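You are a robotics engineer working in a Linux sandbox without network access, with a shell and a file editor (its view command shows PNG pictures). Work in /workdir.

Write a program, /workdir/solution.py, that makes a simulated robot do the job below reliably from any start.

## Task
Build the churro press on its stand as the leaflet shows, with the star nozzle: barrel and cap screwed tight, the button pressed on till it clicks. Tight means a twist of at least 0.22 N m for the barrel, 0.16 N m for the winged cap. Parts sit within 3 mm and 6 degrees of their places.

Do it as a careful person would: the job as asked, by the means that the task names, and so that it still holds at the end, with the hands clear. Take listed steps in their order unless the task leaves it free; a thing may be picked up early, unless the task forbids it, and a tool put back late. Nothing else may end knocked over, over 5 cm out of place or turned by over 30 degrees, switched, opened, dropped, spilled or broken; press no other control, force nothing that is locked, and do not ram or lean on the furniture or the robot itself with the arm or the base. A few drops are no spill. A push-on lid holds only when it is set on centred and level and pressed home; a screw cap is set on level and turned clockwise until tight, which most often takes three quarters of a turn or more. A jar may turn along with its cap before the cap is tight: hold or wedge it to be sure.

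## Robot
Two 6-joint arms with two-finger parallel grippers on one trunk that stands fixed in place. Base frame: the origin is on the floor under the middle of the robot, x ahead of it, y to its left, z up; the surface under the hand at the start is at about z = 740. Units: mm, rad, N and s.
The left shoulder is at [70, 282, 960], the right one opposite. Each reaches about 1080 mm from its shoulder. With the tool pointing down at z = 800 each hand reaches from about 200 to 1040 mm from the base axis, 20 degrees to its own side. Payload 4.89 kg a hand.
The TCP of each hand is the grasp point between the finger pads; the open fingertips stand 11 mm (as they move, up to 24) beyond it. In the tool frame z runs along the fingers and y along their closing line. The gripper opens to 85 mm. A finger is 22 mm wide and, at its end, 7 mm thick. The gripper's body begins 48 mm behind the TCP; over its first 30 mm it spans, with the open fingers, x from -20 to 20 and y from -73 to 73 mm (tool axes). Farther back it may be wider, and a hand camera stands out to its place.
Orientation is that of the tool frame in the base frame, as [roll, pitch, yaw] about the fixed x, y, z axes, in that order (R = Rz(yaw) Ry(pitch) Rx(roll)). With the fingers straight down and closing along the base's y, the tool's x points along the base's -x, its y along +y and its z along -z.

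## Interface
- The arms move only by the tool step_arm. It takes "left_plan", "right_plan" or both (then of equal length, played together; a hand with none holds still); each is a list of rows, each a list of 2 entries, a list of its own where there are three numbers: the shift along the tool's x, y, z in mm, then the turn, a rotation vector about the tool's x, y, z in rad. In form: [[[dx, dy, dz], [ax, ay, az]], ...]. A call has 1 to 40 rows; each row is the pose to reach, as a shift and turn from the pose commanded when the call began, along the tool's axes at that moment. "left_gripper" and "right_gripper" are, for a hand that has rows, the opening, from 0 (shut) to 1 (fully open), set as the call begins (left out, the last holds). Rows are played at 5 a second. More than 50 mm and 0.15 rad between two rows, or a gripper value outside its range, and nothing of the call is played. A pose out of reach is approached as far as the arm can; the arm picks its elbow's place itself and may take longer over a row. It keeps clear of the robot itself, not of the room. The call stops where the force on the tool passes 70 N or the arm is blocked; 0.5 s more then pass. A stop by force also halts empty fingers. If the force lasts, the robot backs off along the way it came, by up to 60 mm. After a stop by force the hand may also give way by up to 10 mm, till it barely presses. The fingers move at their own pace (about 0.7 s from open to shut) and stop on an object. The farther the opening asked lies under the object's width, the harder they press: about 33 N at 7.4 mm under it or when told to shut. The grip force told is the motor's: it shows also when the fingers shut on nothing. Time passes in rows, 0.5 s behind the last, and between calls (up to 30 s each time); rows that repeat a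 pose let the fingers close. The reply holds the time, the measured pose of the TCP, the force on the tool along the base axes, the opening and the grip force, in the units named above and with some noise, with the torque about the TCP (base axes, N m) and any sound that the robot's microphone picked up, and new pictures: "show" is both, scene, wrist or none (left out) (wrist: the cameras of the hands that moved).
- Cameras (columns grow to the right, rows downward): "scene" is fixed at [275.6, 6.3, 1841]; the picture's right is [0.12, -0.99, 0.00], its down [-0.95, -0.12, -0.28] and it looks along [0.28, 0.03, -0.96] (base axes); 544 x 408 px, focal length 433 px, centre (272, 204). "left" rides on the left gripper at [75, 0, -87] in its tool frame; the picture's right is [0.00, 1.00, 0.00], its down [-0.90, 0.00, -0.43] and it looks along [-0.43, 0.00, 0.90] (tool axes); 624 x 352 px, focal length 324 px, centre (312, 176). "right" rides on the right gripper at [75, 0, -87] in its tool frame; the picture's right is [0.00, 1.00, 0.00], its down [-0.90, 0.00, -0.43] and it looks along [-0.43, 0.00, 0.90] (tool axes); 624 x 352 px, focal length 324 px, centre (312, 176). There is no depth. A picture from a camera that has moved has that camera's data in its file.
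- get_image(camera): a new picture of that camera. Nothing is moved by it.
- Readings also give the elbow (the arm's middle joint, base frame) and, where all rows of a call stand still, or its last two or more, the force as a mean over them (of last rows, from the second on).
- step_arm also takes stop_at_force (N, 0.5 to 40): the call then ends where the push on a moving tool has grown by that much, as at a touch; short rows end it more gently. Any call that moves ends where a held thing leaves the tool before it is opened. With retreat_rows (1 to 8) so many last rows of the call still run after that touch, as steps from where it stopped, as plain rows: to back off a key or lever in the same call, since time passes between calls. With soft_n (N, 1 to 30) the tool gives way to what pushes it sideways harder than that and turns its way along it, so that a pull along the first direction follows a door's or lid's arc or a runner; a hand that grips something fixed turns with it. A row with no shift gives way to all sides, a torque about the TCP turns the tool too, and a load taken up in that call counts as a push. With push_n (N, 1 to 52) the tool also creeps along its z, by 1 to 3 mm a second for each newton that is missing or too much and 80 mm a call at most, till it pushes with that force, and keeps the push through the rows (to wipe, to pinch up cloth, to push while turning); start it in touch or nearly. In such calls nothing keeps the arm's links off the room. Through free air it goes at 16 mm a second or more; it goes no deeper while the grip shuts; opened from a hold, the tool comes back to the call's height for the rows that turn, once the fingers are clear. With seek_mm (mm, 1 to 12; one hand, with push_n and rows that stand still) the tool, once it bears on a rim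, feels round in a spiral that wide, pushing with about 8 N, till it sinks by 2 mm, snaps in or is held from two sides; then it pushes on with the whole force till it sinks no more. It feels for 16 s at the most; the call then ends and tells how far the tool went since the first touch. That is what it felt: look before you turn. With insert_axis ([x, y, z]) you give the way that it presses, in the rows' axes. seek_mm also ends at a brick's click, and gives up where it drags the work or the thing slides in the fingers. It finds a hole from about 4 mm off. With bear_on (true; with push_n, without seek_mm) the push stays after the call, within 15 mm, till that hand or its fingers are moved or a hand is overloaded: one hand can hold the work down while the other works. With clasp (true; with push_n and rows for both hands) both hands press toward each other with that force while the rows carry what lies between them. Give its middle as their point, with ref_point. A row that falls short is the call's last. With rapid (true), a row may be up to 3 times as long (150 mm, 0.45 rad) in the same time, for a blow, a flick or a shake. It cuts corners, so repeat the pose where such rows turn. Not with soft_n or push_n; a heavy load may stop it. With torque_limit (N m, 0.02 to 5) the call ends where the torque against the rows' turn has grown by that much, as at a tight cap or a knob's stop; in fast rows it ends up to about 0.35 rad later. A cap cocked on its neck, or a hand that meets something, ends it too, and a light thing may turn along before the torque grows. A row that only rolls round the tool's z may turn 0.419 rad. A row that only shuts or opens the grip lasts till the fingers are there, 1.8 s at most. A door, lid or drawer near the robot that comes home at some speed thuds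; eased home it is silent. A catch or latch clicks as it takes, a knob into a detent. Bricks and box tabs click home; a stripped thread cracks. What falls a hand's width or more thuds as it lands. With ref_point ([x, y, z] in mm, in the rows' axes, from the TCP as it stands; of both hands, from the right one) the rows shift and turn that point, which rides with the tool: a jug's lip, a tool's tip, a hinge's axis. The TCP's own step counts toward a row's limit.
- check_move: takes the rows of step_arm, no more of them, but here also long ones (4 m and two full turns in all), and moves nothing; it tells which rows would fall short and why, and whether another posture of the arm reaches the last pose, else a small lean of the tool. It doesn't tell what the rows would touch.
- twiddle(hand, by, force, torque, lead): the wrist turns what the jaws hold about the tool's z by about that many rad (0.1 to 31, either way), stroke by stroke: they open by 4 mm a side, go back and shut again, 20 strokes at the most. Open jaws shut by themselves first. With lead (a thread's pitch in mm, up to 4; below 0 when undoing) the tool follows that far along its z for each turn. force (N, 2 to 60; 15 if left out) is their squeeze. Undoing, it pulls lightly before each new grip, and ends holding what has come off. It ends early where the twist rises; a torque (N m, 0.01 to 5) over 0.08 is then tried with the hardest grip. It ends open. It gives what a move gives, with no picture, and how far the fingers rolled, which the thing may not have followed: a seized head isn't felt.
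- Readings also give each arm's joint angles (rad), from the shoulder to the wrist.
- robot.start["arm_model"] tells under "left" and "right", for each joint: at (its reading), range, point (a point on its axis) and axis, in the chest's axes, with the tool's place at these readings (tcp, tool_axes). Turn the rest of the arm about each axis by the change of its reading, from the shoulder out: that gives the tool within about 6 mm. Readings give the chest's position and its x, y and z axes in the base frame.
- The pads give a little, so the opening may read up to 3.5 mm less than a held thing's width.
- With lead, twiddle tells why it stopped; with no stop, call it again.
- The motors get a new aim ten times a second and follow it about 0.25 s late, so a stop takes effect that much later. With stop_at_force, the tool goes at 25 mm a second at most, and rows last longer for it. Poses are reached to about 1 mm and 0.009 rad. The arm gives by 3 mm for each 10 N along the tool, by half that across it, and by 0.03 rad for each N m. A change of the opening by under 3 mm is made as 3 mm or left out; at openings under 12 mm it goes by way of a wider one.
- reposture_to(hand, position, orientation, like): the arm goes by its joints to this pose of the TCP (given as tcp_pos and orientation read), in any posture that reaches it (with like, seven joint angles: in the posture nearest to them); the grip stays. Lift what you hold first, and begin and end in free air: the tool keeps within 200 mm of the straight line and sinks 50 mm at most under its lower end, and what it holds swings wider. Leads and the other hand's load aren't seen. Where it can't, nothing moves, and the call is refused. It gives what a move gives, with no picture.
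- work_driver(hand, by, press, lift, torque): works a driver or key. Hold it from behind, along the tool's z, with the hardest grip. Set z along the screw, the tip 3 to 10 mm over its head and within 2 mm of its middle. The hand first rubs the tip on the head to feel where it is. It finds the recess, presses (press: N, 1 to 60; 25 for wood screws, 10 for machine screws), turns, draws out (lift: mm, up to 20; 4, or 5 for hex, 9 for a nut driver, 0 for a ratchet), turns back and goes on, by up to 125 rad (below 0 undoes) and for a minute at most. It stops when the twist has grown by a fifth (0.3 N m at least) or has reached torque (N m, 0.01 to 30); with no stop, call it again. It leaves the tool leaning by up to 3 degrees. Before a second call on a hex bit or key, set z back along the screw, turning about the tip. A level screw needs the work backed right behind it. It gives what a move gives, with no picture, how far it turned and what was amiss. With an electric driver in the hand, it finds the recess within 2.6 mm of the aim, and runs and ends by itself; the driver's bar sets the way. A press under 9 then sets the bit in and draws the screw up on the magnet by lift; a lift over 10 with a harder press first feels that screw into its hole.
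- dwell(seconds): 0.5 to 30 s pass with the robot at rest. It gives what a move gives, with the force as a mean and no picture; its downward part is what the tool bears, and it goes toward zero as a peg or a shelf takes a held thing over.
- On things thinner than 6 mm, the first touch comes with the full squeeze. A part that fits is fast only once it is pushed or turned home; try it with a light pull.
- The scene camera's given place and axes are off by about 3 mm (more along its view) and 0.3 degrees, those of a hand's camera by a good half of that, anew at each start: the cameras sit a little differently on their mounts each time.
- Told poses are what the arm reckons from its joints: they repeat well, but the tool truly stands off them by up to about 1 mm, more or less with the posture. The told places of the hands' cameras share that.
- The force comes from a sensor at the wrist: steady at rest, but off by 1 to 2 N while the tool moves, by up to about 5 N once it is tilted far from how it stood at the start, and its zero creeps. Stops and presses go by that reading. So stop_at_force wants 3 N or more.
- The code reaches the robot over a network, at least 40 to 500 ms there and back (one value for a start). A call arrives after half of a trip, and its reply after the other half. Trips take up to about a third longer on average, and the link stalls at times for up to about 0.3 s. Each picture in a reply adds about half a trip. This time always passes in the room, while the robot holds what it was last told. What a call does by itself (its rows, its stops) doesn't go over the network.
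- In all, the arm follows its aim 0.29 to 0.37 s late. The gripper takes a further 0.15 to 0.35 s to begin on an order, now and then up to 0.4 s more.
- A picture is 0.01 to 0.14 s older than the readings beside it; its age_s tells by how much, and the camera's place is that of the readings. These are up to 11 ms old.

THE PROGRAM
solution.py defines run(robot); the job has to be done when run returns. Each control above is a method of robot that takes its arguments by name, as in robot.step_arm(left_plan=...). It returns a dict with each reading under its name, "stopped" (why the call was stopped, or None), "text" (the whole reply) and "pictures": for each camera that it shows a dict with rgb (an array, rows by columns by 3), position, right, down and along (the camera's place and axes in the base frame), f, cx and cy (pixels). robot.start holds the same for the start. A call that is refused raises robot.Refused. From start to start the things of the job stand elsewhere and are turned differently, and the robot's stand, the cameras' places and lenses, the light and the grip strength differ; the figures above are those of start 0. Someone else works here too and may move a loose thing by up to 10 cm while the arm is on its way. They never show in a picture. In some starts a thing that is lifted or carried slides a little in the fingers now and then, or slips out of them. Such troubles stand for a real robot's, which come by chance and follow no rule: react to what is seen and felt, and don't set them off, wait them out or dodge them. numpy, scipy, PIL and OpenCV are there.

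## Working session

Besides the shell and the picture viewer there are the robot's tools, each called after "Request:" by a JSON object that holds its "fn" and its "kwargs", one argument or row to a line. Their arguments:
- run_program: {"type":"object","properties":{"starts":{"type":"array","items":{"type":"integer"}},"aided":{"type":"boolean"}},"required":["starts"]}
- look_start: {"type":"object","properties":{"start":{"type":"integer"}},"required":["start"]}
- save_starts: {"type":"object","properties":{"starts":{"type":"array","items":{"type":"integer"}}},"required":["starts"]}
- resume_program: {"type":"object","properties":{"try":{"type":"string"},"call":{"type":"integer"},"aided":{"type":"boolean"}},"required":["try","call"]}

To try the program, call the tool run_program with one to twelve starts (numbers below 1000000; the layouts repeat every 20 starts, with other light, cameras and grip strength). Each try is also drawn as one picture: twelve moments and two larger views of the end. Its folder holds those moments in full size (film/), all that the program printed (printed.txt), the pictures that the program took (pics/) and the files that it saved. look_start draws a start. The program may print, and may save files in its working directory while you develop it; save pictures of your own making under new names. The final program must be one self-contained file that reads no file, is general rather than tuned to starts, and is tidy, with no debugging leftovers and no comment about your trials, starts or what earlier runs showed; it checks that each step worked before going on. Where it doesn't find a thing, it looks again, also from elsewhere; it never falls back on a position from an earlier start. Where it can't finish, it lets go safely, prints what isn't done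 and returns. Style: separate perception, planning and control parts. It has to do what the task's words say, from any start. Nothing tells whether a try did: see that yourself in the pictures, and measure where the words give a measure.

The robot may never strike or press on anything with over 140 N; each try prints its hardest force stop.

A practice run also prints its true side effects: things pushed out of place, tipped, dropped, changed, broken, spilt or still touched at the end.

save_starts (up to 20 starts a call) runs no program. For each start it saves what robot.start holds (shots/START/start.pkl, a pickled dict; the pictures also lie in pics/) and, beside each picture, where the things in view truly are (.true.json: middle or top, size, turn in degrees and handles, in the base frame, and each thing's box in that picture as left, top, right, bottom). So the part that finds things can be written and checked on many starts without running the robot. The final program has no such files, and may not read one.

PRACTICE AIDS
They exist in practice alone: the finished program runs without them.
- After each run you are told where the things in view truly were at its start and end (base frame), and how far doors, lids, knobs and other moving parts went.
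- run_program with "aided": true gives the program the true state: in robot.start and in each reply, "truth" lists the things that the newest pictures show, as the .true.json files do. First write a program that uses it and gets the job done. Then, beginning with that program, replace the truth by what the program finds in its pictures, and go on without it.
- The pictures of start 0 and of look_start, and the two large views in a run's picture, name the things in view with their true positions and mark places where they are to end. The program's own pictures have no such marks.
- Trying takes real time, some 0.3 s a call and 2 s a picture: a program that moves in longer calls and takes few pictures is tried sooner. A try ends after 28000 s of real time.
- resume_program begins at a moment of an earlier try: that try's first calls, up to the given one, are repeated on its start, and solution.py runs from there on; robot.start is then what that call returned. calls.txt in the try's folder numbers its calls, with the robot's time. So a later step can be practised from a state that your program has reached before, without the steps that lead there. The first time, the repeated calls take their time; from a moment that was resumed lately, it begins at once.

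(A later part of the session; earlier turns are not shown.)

```bash
cd /workdir; cat src/p4_control.py src/p5_job.py
```

```text
# ======================================================================================
# Control: one arm with its gripper and camera
# ======================================================================================

class Mishap(Exception):
    """A step went otherwise than planned."""


class Arm:
    """Moves one hand through poses of the base frame, and keeps its latest readings."""
    ROWS = 20
    GIVE = 0.4  # mm by which the arm gives for each newton of a push
    SLOP = np.repeat([0.6, 0.005], 3)  # by how much a pose is reached otherwise than commanded

    def __init__(self, robot, side):
        self.robot, self.side = robot, side
        self.kinematics = Kinematics(robot.start["arm_model"][side], np.array(robot.start["chest position"]))
        self.read(robot.start)
        self.aim = self.pose
        self.pictures = [robot.start["pictures"][side]]
        self.mount = told_mount(self.pictures[0], self.pose)
        self.holding = False
        self.heard = ""

    def read(self, reply):
        self.reply, self.gap = reply, reply[f"{self.side}_finger_gap"]
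        self.pose = shift(reply[f"{self.side}_tcp_pos"])
        self.pose[:3, :3] = Rotation.from_euler("xyz", reply[f"{self.side}_orientation"]).as_matrix()
        self.bearing = reply[f"{self.side}_wrist_force"][2]
        self.twisting = reply[f"{self.side}_wrist_torque"][2]

    def play(self, poses, gap=None, **options):
        """Play poses as rows. Returns why they were cut short, or None."""
        if gap is not None:
            options[f"{self.side}_gripper"] = gap / FULL_GAP
        for first in range(0, len(poses), self.ROWS):
            batch = np.array(poses[first:first + self.ROWS])
            options[f"{self.side}_plan"] = [[row[:3, 3].tolist(), rotvec_of(row).tolist()] for row in inverse(self.aim) @ batch]
            try:
                self.read(self.robot.step_arm(**options))
            except self.robot.Refused as refusal:
                raise Mishap(f"a move was refused: {refusal}") from None
            lag = np.r_[batch[-1, :3, 3] - self.pose[:3, 3], rotvec_of(batch[-1] @ inverse(self.pose))]
            self.aim = nudged(self.pose, np.clip(lag, -self.SLOP, self.SLOP), self.pose[:3, 3])
            stop = self.reply["stopped"]
            self.heard += self.reply["text"].partition("heard")[2]
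            if self.holding and ("left the tool" in (stop or "") or self.gap < 2):
                self.holding = False
                raise Mishap("it slipped out of the fingers")
            if stop:
                return stop
        return None

    def rows(self, goals, step):
        poses = [self.aim]
        for goal in goals:
            poses += self.kinematics.between(poses[-1], goal, step, 0.14)
        return poses[1:]

    def move(self, *goals, step=30.0, gap=None):
        """Go straight from goal to goal through free air. If that fails, go back the way it came."""
        way = [self.aim, *self.rows(goals, step)]
        stop = self.play(way[1:], gap)
        if stop or np.linalg.norm(self.pose[:3, 3] - goals[-1][:3, 3]) > 8:
            got = np.argmin([np.abs((pose - self.pose) / [1, 1, 1, 200]).sum() for pose in way])
            self.play(self.rows(way[got::-1], step))
            raise Mishap(f"the arm didn't get where it was sent: {stop or 'it fell short'}")

    def touch(self, goal, force=4.0, step=2.0):
        """Go slowly towards a goal. Returns whether something was met on the way."""
        return self.play(self.rows([goal], step), stop_at_force=force) is not None

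    def push(self, force, seek=None):
        """Push straight down and ease off; with seek, feel round that far for an opening first."""
        options = {"seek_mm": seek, "insert_axis": (-self.aim[2, :3]).tolist()} if seek else {}
        self.play([self.aim] * 8, push_n=force, **options)
        self.play([raised(self.aim, self.GIVE * max(self.bearing, 0))] * 2)

    def screw(self, axis, angle, step, **options):
        """Turn clockwise about an upright axis. Returns how far the hand turned."""
        start, count = self.pose, int(np.ceil(abs(angle) / step))
        twist = self.kinematics.twist(start)
        self.play([nudged(self.aim, np.r_[0, 0, 0, -Z * angle * (k + 1) / count], axis) for k in range(count)], **options)
        return twist - self.kinematics.twist(self.pose)

    def shut(self, hold):
        """Close on something of about the width that the hold has."""
        self.play([self.aim] * 6, gap=0.0)
        if not hold.width - hold.give < self.gap < hold.width + 2.5:
            raise Mishap(f"the fingers closed to {self.gap:.0f} mm instead of {hold.width:.0f}")
        self.holding = True

    def open(self, gap):
        self.holding = False
        self.play([self.aim] * 4, gap=gap)

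    def wait(self, seconds):
        self.read(self.robot.dwell(seconds=seconds))

    def steady_twisting(self):
        """The torque about the upright, as the mean of a few readings at rest."""
        readings = []
        for _ in range(4):
            self.wait(0.5)
            readings.append(self.twisting)
        return np.mean(readings)

    def picture(self):
        self.play([self.aim], show="wrist")
        return self.reply["pictures"][self.side]

    def sight(self, tool, gap):
        return Sight(self.pictures[0], self.mount, tool, gap)

    def look(self):
        picture = self.picture()
        return View(picture, self.mount, self.pose, self.gap)

    def calibrate(self):
        """Measure the camera's true place on the open fingers. Returns whether they were made out."""
        self.pictures.append(self.picture())
        mount, match = true_mount(self.pictures, self.mount)
        if match > 0.45:
            self.mount = mount
        return match > 0.45


# ======================================================================================
# The job
# ======================================================================================

THREADS = {BARREL: 15.85, CAP: 12.63}  # how far each thread turns
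TIGHT = {BARREL: 0.22, CAP: 0.16}  # the least twists that the task asks for
FIRM = 0.46  # the twist that is aimed at, short of that at which the stand would turn along
PAST_SHOULDER = 26.0  # at this height over its seat, the cap has the plunger's thick rod in its hole
CLICK_FORCE = 20.0


class Failure(Exception):
    """The job can't be finished."""


class Job:
    """Takes the parts one by one, and sees that each is home before it goes on."""
    STEPS = 30  # the most that are spent on one part
    # Where the left hand looks from, as x, y and heading in degrees; the right one mirrors it.
    PARKING = (330, 400, 0)
    STATIONS = [(350, 200, 0), (560, 200, 0), (770, 200, 0)]
    MORE_STATIONS = [(700, 430, -90), (430, 450, -90), (520, 200, -150), (450, 200, 90), (700, 200, 90)]

    def __init__(self, robot):
        self.arms = {side: Arm(robot, side) for side in ("left", "right")}
        self.scene = Scene()
        self.planner = Planner(self.scene, {side: arm.kinematics for side, arm in self.arms.items()},
                               {side: arm.sight for side, arm in self.arms.items()})
        self.arm = self.arms["right"]  # the one at work; the other is parked
        self.plan = self.in_hand = None  # while a part is held
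        self.fastened = set()

    # ---- getting about

    @property
    def load(self):
        return self.plan and (self.plan.part, self.in_hand)

    def go(self, goal, gap=FULL_GAP):
        """Bring the hand to a pose, over everything, with the part that it holds or else so far open."""
        arm, load = self.arm, self.load
        path = self.planner.route(arm.side, arm.aim, goal, arm.gap if load else gap, load)
        if path is None:
            raise Mishap("no way was found for the hand")
        if not load and arm.gap < gap - 3:
            arm.move(path[0], step=45)
        arm.move(*path, step=30 if load else 45, gap=None if load else gap)

    def go_to_station(self, x, y, heading):
        sign = 1 if self.arm.side == "left" else -1
        self.go(self.planner.station(x, sign * y, sign * heading * DEG))

    def use(self, side):
        if side != self.arm.side:
            self.go_to_station(*self.PARKING)
            self.arm = self.arms[side]

    # ---- looking

    def survey(self):
        """Calibrate both cameras and find everything on the table."""
        views = []
        for side in self.arms:
            self.use(side)
            for station in (self.STATIONS[0], *self.MORE_STATIONS):
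                self.go_to_station(*station)
                if self.arm.calibrate():
                    break
            for station in self.STATIONS:
                self.go_to_station(*station)
                views.append(self.arm.look())
        self.scene.take_stock(views)
        self.search(lambda view: self.scene.take_stock([view]), lambda: not self.scene.missing())

    def search(self, study, enough):
        """Study views from all round the table until there are enough."""
        sides = sorted(self.arms, key=lambda side: side != self.arm.side)
        for stations, side in product((self.STATIONS, self.MORE_STATIONS), sides):
            for station in stations:
                if enough():
                    return
                self.use(side)
                self.go_to_station(*station)
                study(self.arm.look())

    def look_for(self, part):
        """Look for a part from here, with an eye on the things round it. Returns whether it was found."""
        view = self.arm.look()
        found = self.scene.find(part, [view])
        self.scene.review(view, part)
        return found

    def locate(self, part, near=None):
        """Look where a part should be and, if it isn't there, everywhere."""
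        found = []
        if near is None and part in self.scene.poses:
            near = place(self.scene.poses[part], part.middle)
        if near is not None:
            self.go(self.planner.lookout(self.arm.side, near))
            found.append(self.look_for(part))
        self.search(lambda view: found.append(self.scene.find(part, [view])), lambda: any(found))
        if not any(found):
            raise Failure(f"the {part.name} is nowhere to be seen")

    def follow_strays(self):
        """Find the things again that someone has moved, since they may now be in the way."""
        for thing in list(self.scene.strayed):
            self.scene.strayed.discard(thing)
            with suppress(Failure):
                self.locate(thing)

    def check_hand(self):
        """Look whether the held part has slid in the fingers. Returns the view."""
        part, view = self.plan.part, self.arm.look()
        in_hand = measure_in_hand(part, self.in_hand, view, self.scene.things(part))
        if in_hand is not None:
            self.in_hand = in_hand
        elif self.plan.into_press:
            raise Mishap("it doesn't lie in the fingers as it should")
        self.scene.poses[part] = view.tool @ self.in_hand
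        return view

    # ---- taking and putting down

    def take(self, part, choose):
        """Pick a part up, for the transfer that `choose` plans from where it lies."""
        plan = choose(part, self.scene.poses[part])
        self.use(plan.side if plan else self.planner.nearest_arm(self.scene.poses[part][:3, 3]))
        self.locate(part)
        for _ in range(4):
            self.follow_strays()
            expected = self.scene.poses[part]
            plan = choose(part, expected)
            if plan is None:
                raise Mishap("no way was found to take it")
            self.use(plan.side)
            self.planner.failed.append(expected @ plan.grasp)
            self.go(self.planner.viewpoint(plan.side, part, expected @ plan.grasp, plan.hold))
            if not self.look_for(part):
                self.locate(part)
            elif alike(part, expected, self.scene.poses[part]) and not self.scene.strayed:
                self.grasp(plan)
                self.planner.failed.pop()
                return
        raise Mishap("it doesn't lie still")

    def grasp(self, plan):
        arm, part, pose = self.arm, plan.part, self.scene.poses[plan.part]
        tool = pose @ plan.grasp
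        arm.open(plan.hold.opening)
        self.go(self.planner.backed_off(part, pose, tool, plan.hold), plan.hold.opening)
        if arm.touch(tool, force=6, step=5):
            if np.linalg.norm(arm.pose[:3, 3] - tool[:3, 3]) > 2.5:
                raise Mishap("the fingers met something on their way in")
            arm.move(raised(tool, arm.pose[2, 3] + 0.5 - tool[2, 3]))
        arm.shut(plan.hold)
        self.plan, self.in_hand = plan, inverse(arm.pose) @ pose
        self.in_hand[1, 3] = inverse(plan.grasp)[1, 3]
        self.scene.fallen.discard(part)
        if not self.is_started():
            arm.heard = ""
            arm.move(raised(arm.aim, 5 if part is STAND else 14), step=10)
            self.check_hand()

    def tool_for(self, pose):
        return pose @ inverse(self.in_hand)

    def release(self):
        """Open the fingers and draw the hand back off the part."""
        arm, part, hold, pose = self.arm, self.plan.part, self.plan.hold, self.arm.pose @ self.in_hand
        self.scene.poses[part], self.plan = pose, None
        arm.open(hold.opening)
        arm.move(self.planner.backed_off(part, pose, arm.aim, hold), step=15)

    def put_down(self):
        part, goal = self.plan.part, self.plan.goal
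        self.go(self.tool_for(raised(goal, 10)))
        self.check_hand()
        self.arm.move(self.tool_for(raised(goal, 5)))
        self.arm.touch(self.tool_for(part.resting(goal, self.scene.table - 4)), force=15 if part is STAND else 4)
        self.release()

    # ---- fitting

    def over_seat(self, height, on=None):
        """The tool pose that holds the part so high over its seat, turned to end as it should."""
        part = self.plan.part
        seat = self.scene.seat(part, on) @ turn(Z * THREADS.get(part, 0))
        return self.tool_for(raised(like(seat, self.plan.goal, part.period if part in KEYED else 0), height))

    def over_press(self, clearance):
        """The tool pose that holds the part so far above the topmost thing that it has to pass."""
        part = self.plan.part
        return self.over_seat(self.scene.top() + clearance - self.scene.seat(part)[2, 3], PLUNGER if part is CAP else None)

    def line_up(self):
        """Bring the held part right over the press, measuring both from close by."""
        self.go(self.planner.beside(self.arm.side, self.over_press(Planner.HOVER), self.arm.gap, self.load))
        if not self.scene.measure_press(self.check_hand()):
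            self.go(self.planner.lookout(self.arm.side, self.scene.poses[STAND][:3, 3]))
            self.scene.find(STAND, [self.check_hand()])
            raise Mishap("the press isn't where it was")
        self.arm.move(self.over_press(Planner.HOVER), self.over_press(10), step=15)
        self.check_hand()
        self.arm.move(self.over_press(5))

    def height(self):
        """Of the held part over its seat."""
        return (self.arm.pose @ self.in_hand)[2, 3] - self.scene.seat(self.plan.part)[2, 3]

    def sink(self, height, beyond):
        """Let the held part down to a height, or a little beyond, feeling for the opening at a rim."""
        for attempt in range(2):
            if attempt:
                self.arm.push(8, seek=3 + self.plan.mishaps)
            met = self.arm.touch(raised(self.arm.aim, height - beyond - self.height()))
            if self.height() < height + 3.5 and (met or not beyond):
                return
        raise Mishap("it doesn't go in")

    def lower(self):
        """Let the held part down into the press until it bears, or the fingers do."""
        part, entry = self.plan.part, FITTING[self.plan.part][1]
        if part in (STAR, SEAL):
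            entry = self.height() + self.scene.top() - place(self.arm.pose, Z * fingertip(self.arm.gap))[2]
        if part is CAP:
            self.sink(PAST_SHOULDER, 0)
            self.arm.move(self.over_seat(PAST_SHOULDER - 5))
        self.sink(entry, 8)

    def is_started(self):
        """Whether the held part sits on the start of its thread or catch, or deeper."""
        part = self.plan.part
        return part in (*THREADS, BUTTON) and self.scene.sits(part, self.arm.pose @ self.in_hand, FITTING[part][1] + 2.5, 2.3)

    def set_in(self):
        """Lower the held part into the press, fasten it if it needs that, let go and look."""
        part = self.plan.part
        if not self.is_started():
            self.line_up()
            self.lower()
        if part in THREADS:
            self.screw_tight()
        if part is BUTTON:
            self.click()
        tool = self.arm.aim
        self.release()
        self.inspect(part, tool)

    def screw_tight(self):
        """Turn stroke by stroke, slowly near the end, until the hand at rest feels a twist well over the least."""
        def not_taken():
            return self.height() > max(start - 1.2, 3.5)

        arm, part = self.arm, self.plan.part
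        axis, whole = self.scene.seat(part)[:3, 3], THREADS[part]
        start, zero, turned, twists = self.height(), arm.steady_twisting(), 0.0, [0.0]
        while twists[-1] < FIRM and not (turned > 2 * np.pi and not_taken()):
            slipping = max(twists) > 0.15 and np.argmax(twists) < len(twists) - 18
            if slipping and sorted(twists)[-2] > TIGHT[part] + 0.06:
                break
            if turned > whole + 2 * np.pi:
                raise Failure(f"the {part.name} turns without getting tight")
            room, left = self.planner.room_to_turn(arm.side, part, arm.aim, -1), whole - turned
            if room < 10 * DEG:
                self.regrip(axis)
            elif slipping:
                turned += arm.screw(axis, min(0.6, room), 0.03, push_n=4, torque_limit=0.15)
            elif arm.reply["stopped"] or twists[-1] > 0.09:
                turned += arm.screw(axis, 0.015, 0.02)
            else:
                angle, step = (left - 0.4, 0.14) if left > 0.5 else (0.6, 0.015)
                turned += arm.screw(axis, min(angle, room), step, push_n=4, torque_limit=0.15)
            twists = twists[:1 if slipping else None] + [arm.twisting - zero]
        if not_taken():
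            arm.screw(axis, -min(turned, self.planner.room_to_turn(arm.side, part, arm.aim, 1)) - 0.01, 0.14)
            arm.move(raised(arm.aim, 20), step=5)
            raise Mishap("its thread doesn't take")
        self.fastened.add(part)

    def regrip(self, axis):
        """Let go, turn the hand back as far as there is room, and take hold again."""
        arm, part, hold, pose = self.arm, self.plan.part, self.plan.hold, self.arm.pose @ self.in_hand
        arm.open(hold.opening)
        arm.move(raised(arm.aim, 14 if part is CAP else 1))
        room = self.planner.room_to_turn(arm.side, part, arm.aim, 1)
        back = (room + 0.01) // (hold.step * DEG) * hold.step * DEG
        if not back:
            raise Mishap("there is no room to turn it")
        arm.screw(axis, -back, 0.14)
        z = max((pose @ self.plan.grasp)[2, 3], self.scene.top() - PALM + 4)
        arm.move(upright([*axis[:2], z], yaw_of(arm.aim) + np.pi) @ turn(Y * np.pi), step=8)
        arm.shut(hold)
        self.in_hand = inverse(arm.pose) @ upright([*axis[:2], pose[2, 3]], yaw_of(pose))

    def click(self):
        """Press the held button on, harder if need be, until its catch has been heard."""
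        for force in (CLICK_FORCE, 1.6 * CLICK_FORCE):
            self.arm.push(force)
            if "snap" in self.arm.heard or "click" in self.arm.heard:
                self.fastened.add(BUTTON)
                return

    def inspect(self, part, tool):
        """See how a part sits that the tool has let go of on the press."""
        arm, scene = self.arm, self.scene
        arm.move(self.planner.viewpoint(arm.side, part, tool, FITTING[part][0]))
        arm.open(FULL_GAP)
        if not scene.measure_on_press(part, arm.look(), (0, FITTING[part][1] / 2)):
            scene.fallen.add(part)
            self.locate(part)

    def is_home(self, part):
        return self.scene.sits(part, self.scene.poses[part], 2.5, 3.5) and (part in self.fastened or part not in (*THREADS, BUTTON))

    # ---- the whole

    def work(self, part, done, choose):
        """Take and place a part, and recover from mishaps, until it is as it should be."""
        for _ in range(self.STEPS):
            try:
                if self.plan and not self.arm.holding:
                    self.retrieve()
                elif self.plan and self.plan.mishaps > 3:
                    self.plan = self.planner.way_out(self.plan, self.in_hand)
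                elif self.plan:
                    (self.set_in if self.plan.into_press else self.put_down)()
                elif part not in self.scene.poses:
                    self.locate(part)
                elif done():
                    return
                else:
                    self.take(part, choose)
            except Mishap as mishap:
                print(f"{part.name}: {mishap}")
                if self.plan:
                    self.plan.mishaps += 1
        raise Failure(f"the {part.name} couldn't be put in place")

    def retrieve(self):
        """Look for the part that has left the fingers."""
        part, self.plan = self.plan.part, None
        spot = place(self.arm.pose @ self.in_hand, part.middle)
        del self.scene.poses[part]
        self.scene.fallen.add(part)
        self.arm.wait(2)
        self.locate(part, spot)

    def build(self):
        scene, planner = self.scene, self.planner
        self.survey()
        self.work(STAND, lambda: planner.builders(scene.poses[STAND][:3, 3]), planner.stand_move)
        for part in PRESS[1:]:
            self.work(part, lambda: self.is_home(part), planner.move_for)
            scene.build_in(part)
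        self.go_to_station(*self.PARKING)

    def let_go(self):
        """Put down what is held, and bring the hand clear, as far as that can be done."""
        with suppress(Mishap):
            if self.plan and self.arm.holding and not self.is_started():
                self.plan = self.planner.way_out(self.plan, self.in_hand)
                self.put_down()
        with suppress(Mishap):
            if self.plan:
                self.release()
            self.go_to_station(*self.PARKING)


def run(robot):
    job = Job(robot)
    try:
        job.build()
        print("The churro press is built.")
    except (Failure, Mishap) as trouble:
        print(f"Stopped, because {trouble}. Not done:", ", ".join(p.name for p in PRESS if p not in job.scene.built))
        job.let_go()
```

```bash
cd /workdir; python3 dev/st.py 049 2>&1 | cut -c1-260 | head -60; cat dev/sub.py | head -30; cat dev/mkboot.py; cat dev/show.py
```

```text
049_start96 plunger@p39:! DEV DROP 16 23 at [ 26.  -73.8 178.2] | plunger@p39:!  : thud  | "plunger: dev drop" | cap@p53:! DEV DROP 1 10 at [ 314.4 -251.9   14.2] | "winged cap: dev drop" | t1007 END built 9 cpu 95 
049_start97 ring@p11:! DEV DROP 12 20 at [-35.9  54.1  41.5] | "nozzle ring: dev drop" | ring@p17:seek | plunger@p43:! DEV DROP 3 24 at [-259.6 -131.4   30.6] | "plunger: dev drop" | t786 END built 9 cpu 77 
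049_start98 nozzle@p17:! DEV DROP 6 22 at [177.5 233.9  24.3] | "star nozzle: dev drop" | barrel@p33:! DEV DROP 0 14 at [  -2.9 -300.2   37.3] | "barrel: dev drop" | cap@p53:! DEV DROP 10 31 at [ 109.  -100.6   29.8] | "winged cap: dev drop" | cap@p54:OTHER MO
049_start99 seal@p23:! stopped in row 7 (left hand): the held thing left the tool   | "seal: it slipped out of the fingers" | barrel@p33:! DEV DROP 14 15 at [  23.  -180.7   17.3] | "barrel: dev drop" | cap@p49:! DEV DROP 12 27 at [-139.5   30.6   84.7] | cap@
049_start100 plunger@p39:! DEV DROP 10 28 at [ 172.9 -161.    14.5] | "plunger: dev drop" | plunger@p45:seek | "plunger: it doesn't go in" | cap@p51:! DEV DROP 18 32 at [ 97.3 -70.1 140.3] | cap@p51:!  : thud  | "winged cap: dev drop" | button@p67:! DEV DROP 7
049_start101 stock missing [] rest 13.6s [('seal rest', 'err[8.8 7.7 0.1] tilt0/0')] standyaw 154 154.0 | ring@p13:seek | nozzle@p17:! DEV DROP 8 11 at [44.7 -8.5 65.9] | "star nozzle: dev drop" | nozzle@p20:review STRAYED ['button'] 1.0s | barrel@p35:! DEV DR
049_start102 seal@p23:! DEV DROP 15 17 at [43.3 15.2 65.8] | "seal: dev drop" | "seal: the fingers closed to 0 mm instead of 9" | seal@p26:! stopped in row 1 (left hand): the held thing left the tool   | "seal: the arm didn't get where it was sent: stopped in 
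049_start103 seal@p23:! DEV DROP 2 19 at [-166.9  259.1   25.9] | "seal: dev drop" | seal@p24:! pinch ('right', np.float64(10.1), 3.5, array([521.4, 243.8, 750.8])) 0.6s | seal@p25:! pinch ('right', np.float64(12.9), 3.5, array([520. , 242.7, 750.8])) 0.4s | "
049_start104 "stand: the fingers closed to 0 mm instead of 70" | ring@p15:OTHER MOVED stand [767.0, 98.0, 769.0] [767.0, 98.0, 753.0] | seal@p29:! DEV DROP 3 19 at [-68.  281.2  26. ] | "seal: dev drop" | cap@p55:! DEV DROP 18 27 at [ -29.1 -112.5  171.5] | ca
049_start105 "star nozzle: the fingers closed to 0 mm instead of 46" | nozzle@p19:! DEV DROP 4 19 at [-175.   145.8   14.2] | "star nozzle: dev drop" | seal@p29:! DEV DROP 16 17 at [ 26.1 -10.7  65.2] | "seal: dev drop" | handle@p61:! DEV DROP 4 27 at [-190.4 
049_start106 ring@p11:! DEV DROP 9 13 at [-10.7  21.8  40.2] | "nozzle ring: dev drop" | ring@p17:seek | barrel@p33:! DEV DROP 9 15 at [   1.4 -355.2   28.8] | "barrel: dev drop" | plunger@p47:! DEV DROP 13 17 at [-15.8 -25.7 177.5] | "plunger: dev drop" | plu
049_start107 cap@p49:! DEV DROP 8 23 at [  18.3 -139.9   44.6] | "winged cap: dev drop" | handle@p59:! DEV DROP 2 26 at [-171.8  -39.6   14.7] | "wooden handle: dev drop" | button@p69:! DEV DROP 18 26 at [-10.3 -92.2 204.8] | button@p69:!  : thud  | "button: d
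def sub(f,a,b,n=1):
    f='/workdir/'+f if not f.startswith('/') else f
    s=open(f).read(); assert s.count(a)>=1,(f,a); open(f,'w').write(s.replace(a,b) if n==0 else s.replace(a,b,n))
def between(f,a,b,new):
    f='/workdir/'+f if not f.startswith('/') else f
    s=open(f).read(); i=s.index(a); j=s.index(b,i+1) if b else len(s); open(f,'w').write(s[:i]+new+s[j:])
P1,P2A,P2B,P2C,P3A,P3B,P4,P5,LOG='src/p1_shapes.py','src/p2a_view.py','src/p2b_find.py','src/p2c_scene.py','src/p3a_kin.py','src/p3b_plan.py','src/p4_control.py','src/p5_job.py','dev/log.py'
# mkboot.py RUN n [extra.py] -> solution.py that resumes with the scene as it was at view n
import sys,glob,pickle,numpy as np,os,base64
run,n=sys.argv[1],int(sys.argv[2]); V=pickle.load(open(glob.glob(f'/workdir/runs/{run}/views.pkl')[0],'rb')); e=V[n]
st=pickle.load(open('/workdir/shots/0/start.pkl','rb'))
side=lambda v:'left' if v['tool'][1,3]>0 else 'right'
ks=sorted(V)[:6]; first={side(V[k]):V[k] for k in ks}
D=dict(model=st['arm_model'],things={k:q.tolist() for k,q in e['things'].items()},built=e['built'],part=e['part'],
  mounts={s:v['mount'].tolist() for s,v in first.items()},cams={s:{k:float(v['pic'][k]) for k in ('f','cx','cy')} for s,v in first.items()},
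  side=min(first,key=lambda s:np.abs(first[s]['mount']-e['mount']).sum()))
src=f'''
BOOT = {D!r}
_PN = {{p.name: p for p in (*PRESS, *BYSTANDERS, LEAFLET)}}
told_mount = lambda picture, tool: np.array(picture['mount'])
def _survey(s):
    s.scene.poses = {{_PN[k]: np.array(q) for k, q in BOOT['things'].items()}}
    s.scene.built = [_PN[k] for k in BOOT['built']]; s.arm = s.arms[BOOT['side']]; s.scene.fallen.add(_PN[BOOT['part']])
Job.survey = _survey
_work3, _bi = Job.work, Scene.build_in
Job.work = lambda s, part, *a: part.name in BOOT['built'] or _work3(s, part, *a)
Scene.build_in = lambda s, part: part.name in BOOT['built'] or _bi(s, part)
_run3 = run
def run(robot):
    class R:
        start = {{'arm_model': BOOT['model'], **robot.start, 'pictures': {{s: dict(rgb=np.zeros((352, 624, 3)), mount=BOOT['mounts'][s], **BOOT['cams'][s]) for s in BOOT['cams']}}}}
        def __getattr__(s, k): return getattr(robot, k)
    _run3(R())
'''
open('/workdir/tmp/boot.py','w').write(src)
os.system('cd /workdir && ./mk.sh "tmp/boot.py %s"'%' '.join(sys.argv[3:]))
# show.py RUN:n RUN:n ... (a bare n keeps the run)
exec(open('/workdir/dev/rv.py').read())
ims=[]
for a in sys.argv[1:]:
    if ':' in a: run,a=a.split(':'); V=load(run)
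    n=int(a); v,T,e=view(V,n); im=draw(v,list(T.items())); cv2.putText(im,f'{run} {n}',(5,345),0,.6,(0,255,255),2); ims.append(im)
sheet(ims,2 if len(ims)>1 else 1)
```

```bash
cd /workdir; cat dev/log.py; cat dev/chaos.py; cat tmp/chance.py; cat dev/rv.py; cat dev/pl.py
```

```text
# ---- dev logging
import time as _time, pickle as _pickle, traceback as _tb
np.set_printoptions(precision=1, suppress=True, linewidth=200)
NAMES = {'churro press stand': STAND, 'nozzle ring': RING, 'star nozzle': STAR, 'white seal': SEAL, 'barrel': BARREL, 'plunger': PLUNGER,
         'winged cap': CAP, 'wooden handle': HANDLE, 'black button': BUTTON, 'seal rest': SEAL_REST, 'round nozzle': ROUND_NOZZLE, 'square nozzle': SQUARE_NOZZLE}
G = dict(n=0, pics=0, truth={}, job=None, t=0, shots=[], moved={})
_print = print; G['log'] = []
def print(*a): G['log'].append(' '.join(map(str, a)))
def _say(*a): print(f"[{G['n']} p{G['pics']} t{G['t']:.0f}]", *a)
def _err(part, pose):
    t = G['truth'].get(part)
    if not t: return ''
    return f"err{place(pose, part.middle) - t['centre']} tilt{np.degrees(tilt_of(pose)):.0f}/{t['tilt']}"
class _Robot:
    def __init__(s, r): s.r = r; s.start = r.start; s.Refused = r.Refused
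    def __getattr__(s, k):
        f = getattr(s.r, k)
        def call(**kw):
            if G['n'] > G.get('most', 700): raise RuntimeError('too many calls')
            o = f(**kw); G['n'] += 1; G['t'] = o.get('t', G['t'])
            if o.get('pictures'):
                G['pics'] += 1
                job = G['job']
                for t in o.get('truth') or []:
                    p = NAMES.get(t['name'])
                    if not p: continue
                    old = G['truth'].get(p)
                    if old and p is not G.get('part') and p not in job.scene.built[1:] and np.linalg.norm(np.subtract(old['centre'], t['centre'])) > 4: _say('  OTHER MOVED', p.name, old['centre'], t['centre'])
                    G['truth'][p] = t
            x = o['text'].partition('heard')[2].split('\n')[0]
            st = (o['stopped'] or '').split(';')[0]
            if x or (st and 'as was asked' not in st and 'amount asked' not in st) or 'seek_mm' in kw:
                _say('  !', st, x, ' | '.join(l for l in o['text'].split('\n') if 'first touch' in l)[-30:] if 'seek_mm' in kw else '')
            return o
        return call
def _wrap(cls, name, after):
    f = getattr(cls, name) if isinstance(cls, type) else globals()[name]
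    def g(*a, **k):
        t0 = _time.process_time(); r = f(*a, **k); G['dt'] = _time.process_time() - t0
        after(r, *a, **k); return r
    if isinstance(cls, type): setattr(cls, name, g)
    else: globals()[name] = g
def _keep(kind, part, views, **kw):
    G['shots'].append(dict(kind=kind, part=part.name, n=G['n'], pics=[v.number for v in views], truth=G['truth'].get(part), **kw))
_look = Arm.look
def _look2(s):
    v = _look(s); v.number = G['pics']
    G.setdefault('views', {})[v.number] = dict(pic={**s.reply['pictures'][s.side], 'rgb': cv2.imencode('.png', s.reply['pictures'][s.side]['rgb'])[1]}, mount=s.mount, tool=s.pose, gap=s.gap,
        things={p.name: q for p, q in G['job'].scene.poses.items()}, built=[p.name for p in G['job'].scene.built], truth=s.reply.get('truth'), table=G['job'].scene.table,
        part=G['part'].name if G.get('part') else None, in_hand=G['job'].in_hand if G['job'].plan else None)
    return v
Arm.look = _look2
def _sc(s, part, view, held=()): return agreement(part, s.poses[part], view, [*s.things(part), *held])[0] if part in s.poses else -1
_wrap(Scene, 'review', lambda r, s, view, part: (s.strayed or G['dt'] > 4) and _say(' review STRAYED', [p.name for p in s.strayed], f"{G['dt']:.1f}s"))
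_wrap(Scene, 'find', lambda r, s, part, views, *a: len(views) == 1 and (r or not a) and _say(' find', part.name, r, f"{_sc(s, part, views[0]):.2f}", _err(part, s.poses[part]) if r else '', f"{G['dt']:.1f}s"))
_wrap(Scene, 'take_stock', lambda r, s, views: _say('stock missing', [p.name for p in s.missing()], 'rest' if SEAL_REST in s.poses else 'NOREST', f"{G['dt']:.1f}s",
      [(p.name, _err(p, q)) for p, q in s.poses.items() if p in G['truth'] and np.linalg.norm(place(q, p.middle) - G['truth'][p]['centre']) > 6],
      'standyaw', round(np.degrees(yaw_of(s.poses[STAND]))) if STAND in s.poses else None, G['truth'].get(STAND, {}).get('yaw')))
_wrap(Scene, 'measure_press', lambda r, s, view: _say(' base', r, f"{_sc(s, STAND, view):.2f} {_err(STAND, s.poses[STAND])}", *[f"| {p.name[-6:]} {_sc(s, p, view):.2f} {s.poses[p][:2, 3] - s.poses[STAND][:2, 3]}" for p in s.built[1:] if p not in (STAR, SEAL)]))
_wrap(Scene, 'measure_on_press', lambda r, s, part, view, h: _say(' seated', part.name, r, f"{_sc(s, part, view):.2f}", s.poses[part][:3, 3] - s.seat(part)[:3, 3] if r else '', _err(part, s.poses[part]) if r else ''))
def _ih(r, part, in_hand, view, others):
    if r is None: return _say(' hand NONE')
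    d = r @ inverse(in_hand)
    _say(' hand' if abs(r[2, 3] - in_hand[2, 3]) < 0.3 and np.abs(rotvec_of(d)[:2]).max() < 0.004 else ' hand SLID', f"{agreement(part, view.tool @ r, view, others)[0]:.2f}", 'd', r[:3, 3] - in_hand[:3, 3], np.degrees(rotvec_of(d)), _err(part, view.tool @ r))
_wrap(None, 'measure_in_hand', _ih)
def _pl(r, s, part, pose, *a):
    if not a: _say(' plan', r and (r.side, r.into_press, 'lean%.0f/%.0f' % tuple(np.degrees(np.arccos(-(q @ r.grasp)[2, 2].clip(-1, 1))) for q in (pose, r.goal)), 'tilt%.0f>%.0f' % (np.degrees(tilt_of(pose)), np.degrees(tilt_of(r.goal))), r.goal[:3, 3]), f"{_time.process_time() - G['t0']:.1f}s")
_nm = Planner.next_move
def _nm2(s, part, pose, *a):
    if not a: G['t0'] = _time.process_time()
    r = _nm(s, part, pose, *a); _pl(r, s, part, pose, *a); return r
Planner.next_move = _nm2
_wrap(Planner, 'pinch', lambda r, s, part, pose: _say(' ! pinch', r and (r.side, round(r.hold.width, 1), r.hold.bite, r.goal[:3, 3]), '%.1fs' % G['dt']))
_wrap(Arm, 'shut', lambda r, s, w: _say(' shut', s.gap, s.reply[s.side + '_grasp_force']))
_wrap(Arm, 'touch', lambda r, s, goal, **k: G['job'].plan and _say(' touch', r, 'h%.1f' % G['job'].height() if G['job'].plan.into_press else 'z%.1f' % (s.pose @ G['job'].in_hand)[2, 3], np.array(s.reply[s.side + '_wrist_force'])))
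_wrap(Arm, 'touch', lambda r, s, goal, **k: r and not G['job'].plan and _say(' ! approach stopped', s.pose[:3, 3] - goal[:3, 3], np.array(s.reply[s.side + '_wrist_force']), s.reply['stopped'][:60]))
_wrap(Arm, 'screw', lambda r, s, axis, angle, step, **k: angle > 0 and _say(' screw %.2f/%.2f' % (r, angle), 'M', s.twisting, 'h%.1f' % G['job'].height(), np.array(s.reply[s.side + '_wrist_force']), 'STOP' if s.reply['stopped'] else ''))
_wrap(Arm, 'push', lambda r, s, *a, **k: G['job'].plan and _say(' push', a, k, s.bearing, 'h%.1f' % G['job'].height()))
_wrap(Arm, 'calibrate', lambda r, s: r or _say('CALIBRATION FAILED', s.side))
_move = Arm.move
def _move2(s, *goals, **k):
    try: return _move(s, *goals, **k)
    except Mishap as m:
        if 'get where' in str(m):
            _say('SHORT', s.side, 'goal', goals[-1][:3, 3], (goals[-1][:3, 2] * 100).round(), 'twist', np.degrees(s.kinematics.twist(goals[-1])).round(), 'at', s.pose[:3, 3], 'q', np.degrees(s.reply[s.side + '_joint angles']), 'elbow', s.reply[s.side + '_elbow'], '|', ' / '.join(l for l in s.reply['text'].split('\n') if not l.startswith(('left', 'right', 'chest', 't:')))[:400])
            G['short'] = G.get('short', 0) + 1
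            if G['short'] > 4: raise RuntimeError('often short')
        raise
Arm.move = _move2
_work = Job.work
def _work2(s, part, *a): G['part'] = part; _say('==', part.name); return _work(s, part, *a)
Job.work = _work2
_init = Job.__init__
def _init2(s, robot): G['job'] = s; _init(s, robot)
Job.__init__ = _init2
_run = run
def run(robot):
    try: _run(_Robot(robot))
    except Exception: print(_tb.format_exc()); G['exc'] = _tb.format_exc().strip().split('\n')[-1]
    _pickle.dump(G.get('views'), open('views.pkl', 'wb'))
    _say('END', 'built', len(G['job'].scene.built), 'cpu %.0f' % _time.process_time(), G.get('exc', ''))
    with open('log.txt', 'w') as f: f.write('\n'.join(G['log']) + '\n')
    _print('\n'.join(l[:110] for l in G['log'] if not l.startswith(('[', 'Traceback', 'The churro')) or 'END' in l)[-260:])


# ---- dev: let go of parts in mid-carry, to practise the recoveries
import os as _os
_rng = np.random.default_rng(int.from_bytes(_os.urandom(4), 'little'))
G['most'] = 1100
G['drop'] = {p for p in PRESS[1:] if _rng.random() < CHANCE.get(p.name.split()[-1], CHANCE['all'])}
_go = Job.go
def _go2(s, goal, *a):
    if s.plan and s.arm.holding and s.plan.part in G['drop'] and _rng.random() < 0.75:
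        G['drop'].discard(s.plan.part)
        arm = s.arm
        path = s.planner.route(arm.side, arm.aim, goal, arm.gap, s.load)
        if path is not None:
            way = arm.rows(path + ([s.over_press(Planner.HOVER)] if s.plan.into_press else []), 30)
            k = int(_rng.integers(0, len(way)))
            if k: arm.play(way[:k])
            _say('  ! DEV DROP', k, len(way), 'at', (arm.pose @ s.in_hand)[:3, 3] - [*s.scene.poses[STAND][:2, 3], 740])
            arm.play(way[k:k + 3], gap=min(85, arm.gap + 8)); arm.holding = None
            arm.play([arm.aim] * 2)
            raise Mishap('dev drop')
    return _go(s, goal, *a)
Job.go = _go2
CHANCE = dict(all=0.5, nozzle=0.2, ring=0.3)
# replay stored views: exec this, then V=load(run); v,things,e=view(V,n)
import sys,time,glob,pickle,cv2,numpy as np
for f in sorted(glob.glob('/workdir/src/p[123]*.py')): exec(compile(open(f).read(),f,'exec'))
np.set_printoptions(precision=2,suppress=True,linewidth=170)
PARTS={p.name:p for p in (*PRESS,*BYSTANDERS,LEAFLET)}
TN={'churro press stand':STAND,'nozzle ring':RING,'star nozzle':STAR,'white seal':SEAL,'barrel':BARREL,'plunger':PLUNGER,'winged cap':CAP,'wooden handle':HANDLE,'black button':BUTTON,'seal rest':SEAL_REST,'round nozzle':ROUND_NOZZLE,'square nozzle':SQUARE_NOZZLE}
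def load(run): return pickle.load(open((glob.glob(f'/workdir/runs/{run}/views.pkl')+glob.glob(f'/workdir/runs/{run}*/views.pkl'))[0],'rb'))
def view(V,n):
    e=V[n]; pic={**e['pic'],'rgb':cv2.imdecode(e['pic']['rgb'],1)}
    things={PARTS[k]:q for k,q in e['things'].items()}
    if e['in_hand'] is not None: things[PARTS[e['part']]]=e['tool']@e['in_hand']
    return View(pic,e['mount'],e['tool'],e['gap']),things,e
def scene_of(e):
    s=Scene(); s.poses={PARTS[k]:q for k,q in e['things'].items()}; s.built=[PARTS[k] for k in e['built']]; s.table=e['table']; return s
def truth(e): return {TN[t['name']]:t for t in e['truth'] or [] if t['name'] in TN}
def draw(view,items,centre=None,size=(624,352),zoom=1,gain=130,others=()):
    im=np.clip(view.colour*gain,0,255).astype(np.uint8)[:,:,::-1].copy(); im[view.clear==0,0]=120
    c=view.project(centre) if centre is not None else view.centre
    h=size if isinstance(size,tuple) else (size,size)
    o=c-np.array(h)/2
    A=np.array([[zoom,0,-o[0]*zoom],[0,zoom,-o[1]*zoom]],float)
    out=cv2.warpAffine(im,A,(int(h[0]*zoom),int(h[1]*zoom)),flags=cv2.INTER_CUBIC)
    for part,pose in items:
        t=Trace(part,pose,view,[o_ for o_ in list(items)+list(others) if o_[0] is not part])
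        if len(t.points)<3: continue
        pts,sl,off,w=t.match(pose,1.0)
        for p,ww in zip(view.project(pts),w):
            cv2.circle(out,tuple(np.round((p-o)*zoom*16).astype(int)),int(16*(1.2 if zoom>1.5 else 0.6)),(0,255,0) if ww>0.25 else (255,0,255),-1,cv2.LINE_AA,4)
    return out[::-1,::-1].copy()
def sheet(ims,cols,out='/workdir/tmp/a.png'):
    ims=list(ims)
    while len(ims)%cols: ims.append(np.zeros_like(ims[0]))
    cv2.imwrite(out,np.vstack([np.hstack(ims[k:k+cols]) for k in range(0,len(ims),cols)]))
exec(open('/workdir/dev/rv.py').read())
st=pickle.load(open('/workdir/shots/0/start.pkl','rb'))
kin={s:Kinematics(st['arm_model'][s],np.array(st['chest position'])) for s in ('left','right')}
def setup(run,n=None,fallen=True):
    V=load(run); n=n or max(V); v,T,e=view(V,n); s=scene_of(e); part=PARTS[e['part']]
    if fallen: s.fallen.add(part)
    ok=s.find(part,[v]); pic={**e['pic'],'rgb':np.zeros((352,624,3))}
    sight=lambda tool,gap:Sight(pic,e['mount'],tool,gap)
    t=truth(e).get(part)
    if ok: print(run,n,part.name,place(s.poses[part],part.middle),'tilt %.0f'%np.degrees(tilt_of(s.poses[part])),t and (t['centre'],t['tilt']))
    return s,Planner(s,kin,{k:sight for k in kin}),part,v,e
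```

```bash
cd /workdir; grep -n -B3 -A14 "fingers closed to 0" runs/049_start102/log.txt | cut -c1-220 | head -60; echo ------; grep -n -B6 -A8 "fingers closed to 0" runs/049_start104/log.txt runs/049_start105/log.txt -h | cut -c1-200 | head -50
```

```text
38-[83 p25 t180]  find seal True 0.49 err[-0.9  0.7  0.7] tilt2/180 1.8s
39-[83 p25 t180]  plan ('left', True, 'lean2/0', 'tilt2>0', array([490.8, 169.7, 788.8])) 0.1s
40-[85 p26 t187]  find seal True 0.08 err[-2.5  0.3  3.9] tilt1/180 1.7s
41:seal: the fingers closed to 0 mm instead of 9
42-[89 p26 t197]  plan ('left', True, 'lean1/0', 'tilt1>0', array([490.8, 169.7, 788.8])) 0.1s
43-[90 p26 t198]   ! stopped in row 1 (left hand): the held thing left the tool  
44-[91 p26 t199] SHORT left goal [547.7 203.9 814.2] [  -2.   -1. -100.] twist 7.0 at [548.1 204.  784.9] q [  9.1  25.9   0.  117.2 142.   89.5   6.6] elbow [242.0, 384.0, 1341.9] | 
45-seal: the arm didn't get where it was sent: stopped in row 1 (left hand): the held thing left the tool; the commanded pose is now the measured one
46-[91 p26 t199]  plan ('left', True, 'lean1/0', 'tilt1>0', array([490.8, 169.7, 788.8])) 0.1s
47-[94 p27 t206]  find seal True 0.49 err[-0.3  1.4  0.5] tilt3/180 1.6s
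48-[94 p27 t206]  plan ('left', True, 'lean3/0', 'tilt3>0', array([490.8, 169.7, 788.8])) 0.1s
49-[96 p28 t213]  find seal True 0.16 err[-1.5  0.5  2.5] tilt1/180 1.4s
50:seal: the fingers closed to 0 mm instead of 9
51-[100 p28 t223]  plan ('left', True, 'lean1/0', 'tilt1>0', array([490.8, 169.7, 788.8])) 0.2s
52-[101 p28 t224]   ! stopped in row 1 (left hand): the held thing left the tool  
53-[102 p28 t225] SHORT left goal [538.5 201.8 814.6] [  -2.   -1. -100.] twist 37.0 at [537.6 201.7 785.2] q [  9.6  25.1   0.  118.7 142.7  89.7  37. ] elbow [235.8, 383.1, 1345.2] | 
54-seal: the arm didn't get where it was sent: stopped in row 1 (left hand): the held thing left the tool; the commanded pose is now the measured one
55-[102 p28 t225]  plan ('left', True, 'lean1/0', 'tilt1>0', array([490.8, 169.7, 788.8])) 0.2s
56-[105 p29 t233]  find seal True 0.43 err[-1.3  1.7  0.8] tilt2/180 2.0s
57-[105 p29 t233]  plan ('left', True, 'lean2/0', 'tilt2>0', array([490.8, 169.7, 788.8])) 0.2s
58-[107 p30 t240]  find seal True 0.21 err[-0.9  0.8  1. ] tilt1/180 1.6s
59-[111 p30 t251]  shut 8.8 36.7
60-[113 p31 t253]  hand 0.54 d [ 0.2 -0.2 -0. ] [ 0. -0. -0.] err[ 0.1 -0.2 -0.1] tilt1/179
61-[115 p32 t256]  hand 0.48 d [ 0.  -0.1 -0. ] [ 0. -0. -0.] err[-0.2  0.1  0. ] tilt0/179
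62-[115 p32 t256]  base True 0.43 err[-0.5  0.6  0. ] tilt0/0 | e ring 0.51 [ 0.4 -0. ]
63-[117 p33 t259]  hand 0.53 d [0. 0. 0.] [-0.  0.  0.] err[-0.4 -0.1 -0.9] tilt0/179
64-[119 p33 t262]  touch True h12.9 [ 0.  -0.6  0.6]
------
1-[19 p8 t46] stock missing [] rest 11.6s [] standyaw -22 -22.0
2-[19 p8 t46] == stand
3-[24 p9 t72]  find stand True 0.44 err[-0.2 -0.5 -0.4] tilt0/0 0.4s
4-[26 p10 t80]  find stand True 0.45 err[ 0.   0.4 -0.4] tilt0/0 0.4s
5:stand: the fingers closed to 0 mm instead of 70
6-[33 p11 t98]  find stand True 0.39 err[-0.  -0.1 -0.8] tilt0/0 0.5s
7-[35 p12 t106]  find stand True 0.44 err[ 0.2 -0.1 -0.1] tilt0/0 0.7s
8-[39 p12 t115]  shut 70.1 34.5
9-[41 p13 t117]  hand 0.41 d [-0.3 -0.  -0. ] [ 0.  -0.   0.1] err[ 0.1  0.2 -0.1] tilt0/0
10-[43 p14 t122]  hand 0.43 d [-0. -0. -0.] [ 0. -0. -0.] err[-0.2 -0.3 -0.3] tilt0/0
11-[45 p14 t126]  touch False z739.9 [  1.2  -1.2 -10.5]
12-[47 p14 t130] == nozzle ring
13-[47 p14 t130]  plan ('left', True, 'lean0/0', 'tilt0>0', array([767.4,  97.8, 761.9])) 0.1s
--
14-[42 p14 t100]  seated nozzle ring True 0.57 [-0.3 -0.   1.1] err[-0.5 -0.6  0.4] tilt0/0
15-[42 p14 t100] == star nozzle
16-[42 p14 t100]  plan ('left', True, 'lean0/0', 'tilt0>0', array([649.5,  18.4, 788. ])) 0.3s
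17-[45 p15 t107]  find star nozzle True 0.62 err[ 0.3 -0.3 -0. ] tilt0/0 0.2s
18-[45 p15 t107]  plan ('left', True, 'lean0/0', 'tilt0>0', array([649.5,  18.4, 788. ])) 0.2s
19-[47 p16 t114]  find star nozzle True 0.56 err[ 0.1  0.1 -0.1] tilt0/0 0.2s
20:star nozzle: the fingers closed to 0 mm instead of 46
21-[51 p16 t123]  plan ('left', True, 'lean0/0', 'tilt0>0', array([649.5,  18.4, 788. ])) 0.1s
22-[54 p17 t130]  find star nozzle True 0.57 err[-0.4 -0.1  0. ] tilt0/0 0.1s
23-[54 p17 t130]  plan ('left', True, 'lean0/0', 'tilt0>0', array([649.5,  18.4, 788. ])) 0.2s
24-[56 p18 t137]  find star nozzle True 0.55 err[-0.4  0.5  0.1] tilt0/0 0.2s
25-[60 p18 t145]  shut 44.8 27.5
26-[62 p19 t147]  hand 0.40 d [0.2 0.1 0. ] [-0.   0.  -0.3] err[-0.8 -0.2  0.3] tilt0/0
27-[63 p19 t149]   ! DEV DROP 4 19 at [-175.   145.8   14.2]
28-star nozzle: dev drop
```

```bash
cd /workdir; grep -n -A28 "DEV DROP" runs/049_start103/log.txt | cut -c1-200 | head -50; echo; grep -n -A25 "DEV DROP 13 17" runs/049_start106/log.txt | cut -c1-200
```

```text
34:[77 p23 t194]   ! DEV DROP 2 19 at [-166.9  259.1   25.9]
35-seal: dev drop
36-[83 p24 t208]  find seal True 0.46 err[0.7 1.1 0.2] tilt17/18 0.9s
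37-[83 p24 t208]  plan None 0.9s
38-[83 p24 t208]  ! pinch ('right', np.float64(10.1), 3.5, array([521.4, 243.8, 750.8])) 0.6s
39-[87 p25 t224]  find seal True 0.55 err[-0.7  0.1  0.1] tilt17/18 1.0s
40-[87 p25 t224]  plan None 0.6s
41-[87 p25 t224]  ! pinch ('right', np.float64(12.9), 3.5, array([520. , 242.7, 750.8])) 0.4s
42-[89 p26 t232]  find seal True 0.36 err[-0.6  0.3  0.8] tilt18/18 1.2s
43-seal: the fingers closed to 0 mm instead of 13
44-[93 p26 t243]  plan ('left', False, 'lean48/30', 'tilt18>0', array([590.4, 272.3, 744. ])) 1.1s
45-[98 p27 t262]   OTHER MOVED seal rest [518.0, 348.0, 746.0] [521.0, 344.0, 746.0]
46-[98 p27 t262]  find seal True 0.47 err[0.6 0.7 0.6] tilt18/18 0.8s
47-[98 p27 t262]  plan ('left', True, 'lean18/0', 'tilt18>0', array([700.4,  69.9, 789.1])) 0.1s
48-[101 p28 t273]  find seal True 0.51 err[ 0.3 -0.   0.3] tilt18/18 0.9s
49-[105 p28 t284]  shut 8.5 42.3
50-[107 p29 t286]  hand NONE
51-seal: it doesn't lie in the fingers as it should
52-[109 p30 t293]  hand 0.42 d [ 0.3 -0.2  0. ] [-0.  0.  0.] err[ 0.6  0.5 -0.3] tilt0/1
53-[109 p30 t293]  base True 0.45 err[-0.1  0.2  0. ] tilt0/0 | e ring 0.73 [ 0.1 -0.7]
54-[111 p31 t296]  hand 0.44 d [ 0. -0.  0.] [-0. -0. -0.] err[ 0.2  0.6 -0.2] tilt0/1
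55-[113 p31 t300]  touch True h13.1 [-0.1 -0.3  0.8]
56-[118 p32 t308]  seated seal True 0.67 [-1.2  1.2 -1.1] err[ 0.9  0.8 -1.5] tilt0/0
57-[118 p32 t308] == barrel
58-[118 p32 t308]  plan ('right', False, 'lean45/45', 'tilt90>0', array([556.5, -44.3, 744. ])) 4.8s
59-[122 p33 t327]  find barrel True 0.42 err[-0.7  0.5 -0.5] tilt90/90 0.6s
60-[122 p33 t327]  plan ('right', False, 'lean45/45', 'tilt90>0', array([555.3, -44.5, 744. ])) 1.9s
61-[124 p34 t335]  find barrel True 0.38 err[ 0.2  0.3 -0.2] tilt90/90 0.2s
62-[128 p34 t347]  shut 46.8 42.0

101:[219 p47 t498]   ! DEV DROP 13 17 at [-15.8 -25.7 177.5]
102-plunger: dev drop
103-[225 p48 t508]  find plunger False -1.00  10.7s
104-[227 p49 t524]  find plunger False -1.00  0.0s
105-[229 p50 t528]  find plunger False -1.00  0.8s
106-[231 p51 t532]  find plunger False -1.00  16.2s
107-[235 p52 t558]  find plunger False -1.00  0.2s
108-[237 p53 t563]  find plunger False -1.00  0.0s
109-[239 p54 t567]  find plunger False -1.00  3.9s
110-[243 p55 t582]  find plunger False -1.00  3.3s
111-[245 p56 t589]  find plunger False -1.00  3.4s
112-[247 p57 t597]  find plunger False -1.00  0.0s
113-[250 p58 t606]  find plunger False -1.00  0.2s
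114-[252 p59 t610]  find plunger False -1.00  5.5s
115-[255 p60 t626]  find plunger False -1.00  0.2s
116-[257 p61 t630]  find plunger False -1.00  1.7s
117-[259 p62 t637]  find plunger False -1.00  0.5s
118-[262 p63 t646]  find plunger False -1.00  0.0s
119-[264 p64 t650]  find plunger False -1.00  1.5s
120-Stopped, because the plunger is nowhere to be seen. Not done: plunger, winged cap, wooden handle, button
121-[265 p64 t656] END built 5 cpu 107 
```

```bash
cd /workdir; python3 dev/show.py 049_start102:26 28 049_start106:48 51; sed -n 33,38p runs/049_start102/log.txt | cut -c1-200
```

```text
[74 p23 t160]  hand 0.22 d [-0.6 -0.3 -0. ] [ 0. -0.  0.] err[-0.6  0.5 -0.4] tilt0/1
[75 p23 t164]   ! DEV DROP 15 17 at [43.3 15.2 65.8]
seal: dev drop
[81 p24 t175]  find seal True 0.44 err[-1.2  0.6  0.5] tilt0/180 1.2s
[81 p24 t175]  plan ('left', True, 'lean0/0', 'tilt0>0', array([490.8, 169.7, 788.8])) 0.1s
[83 p25 t180]  find seal True 0.49 err[-0.9  0.7  0.7] tilt2/180 1.8s
```

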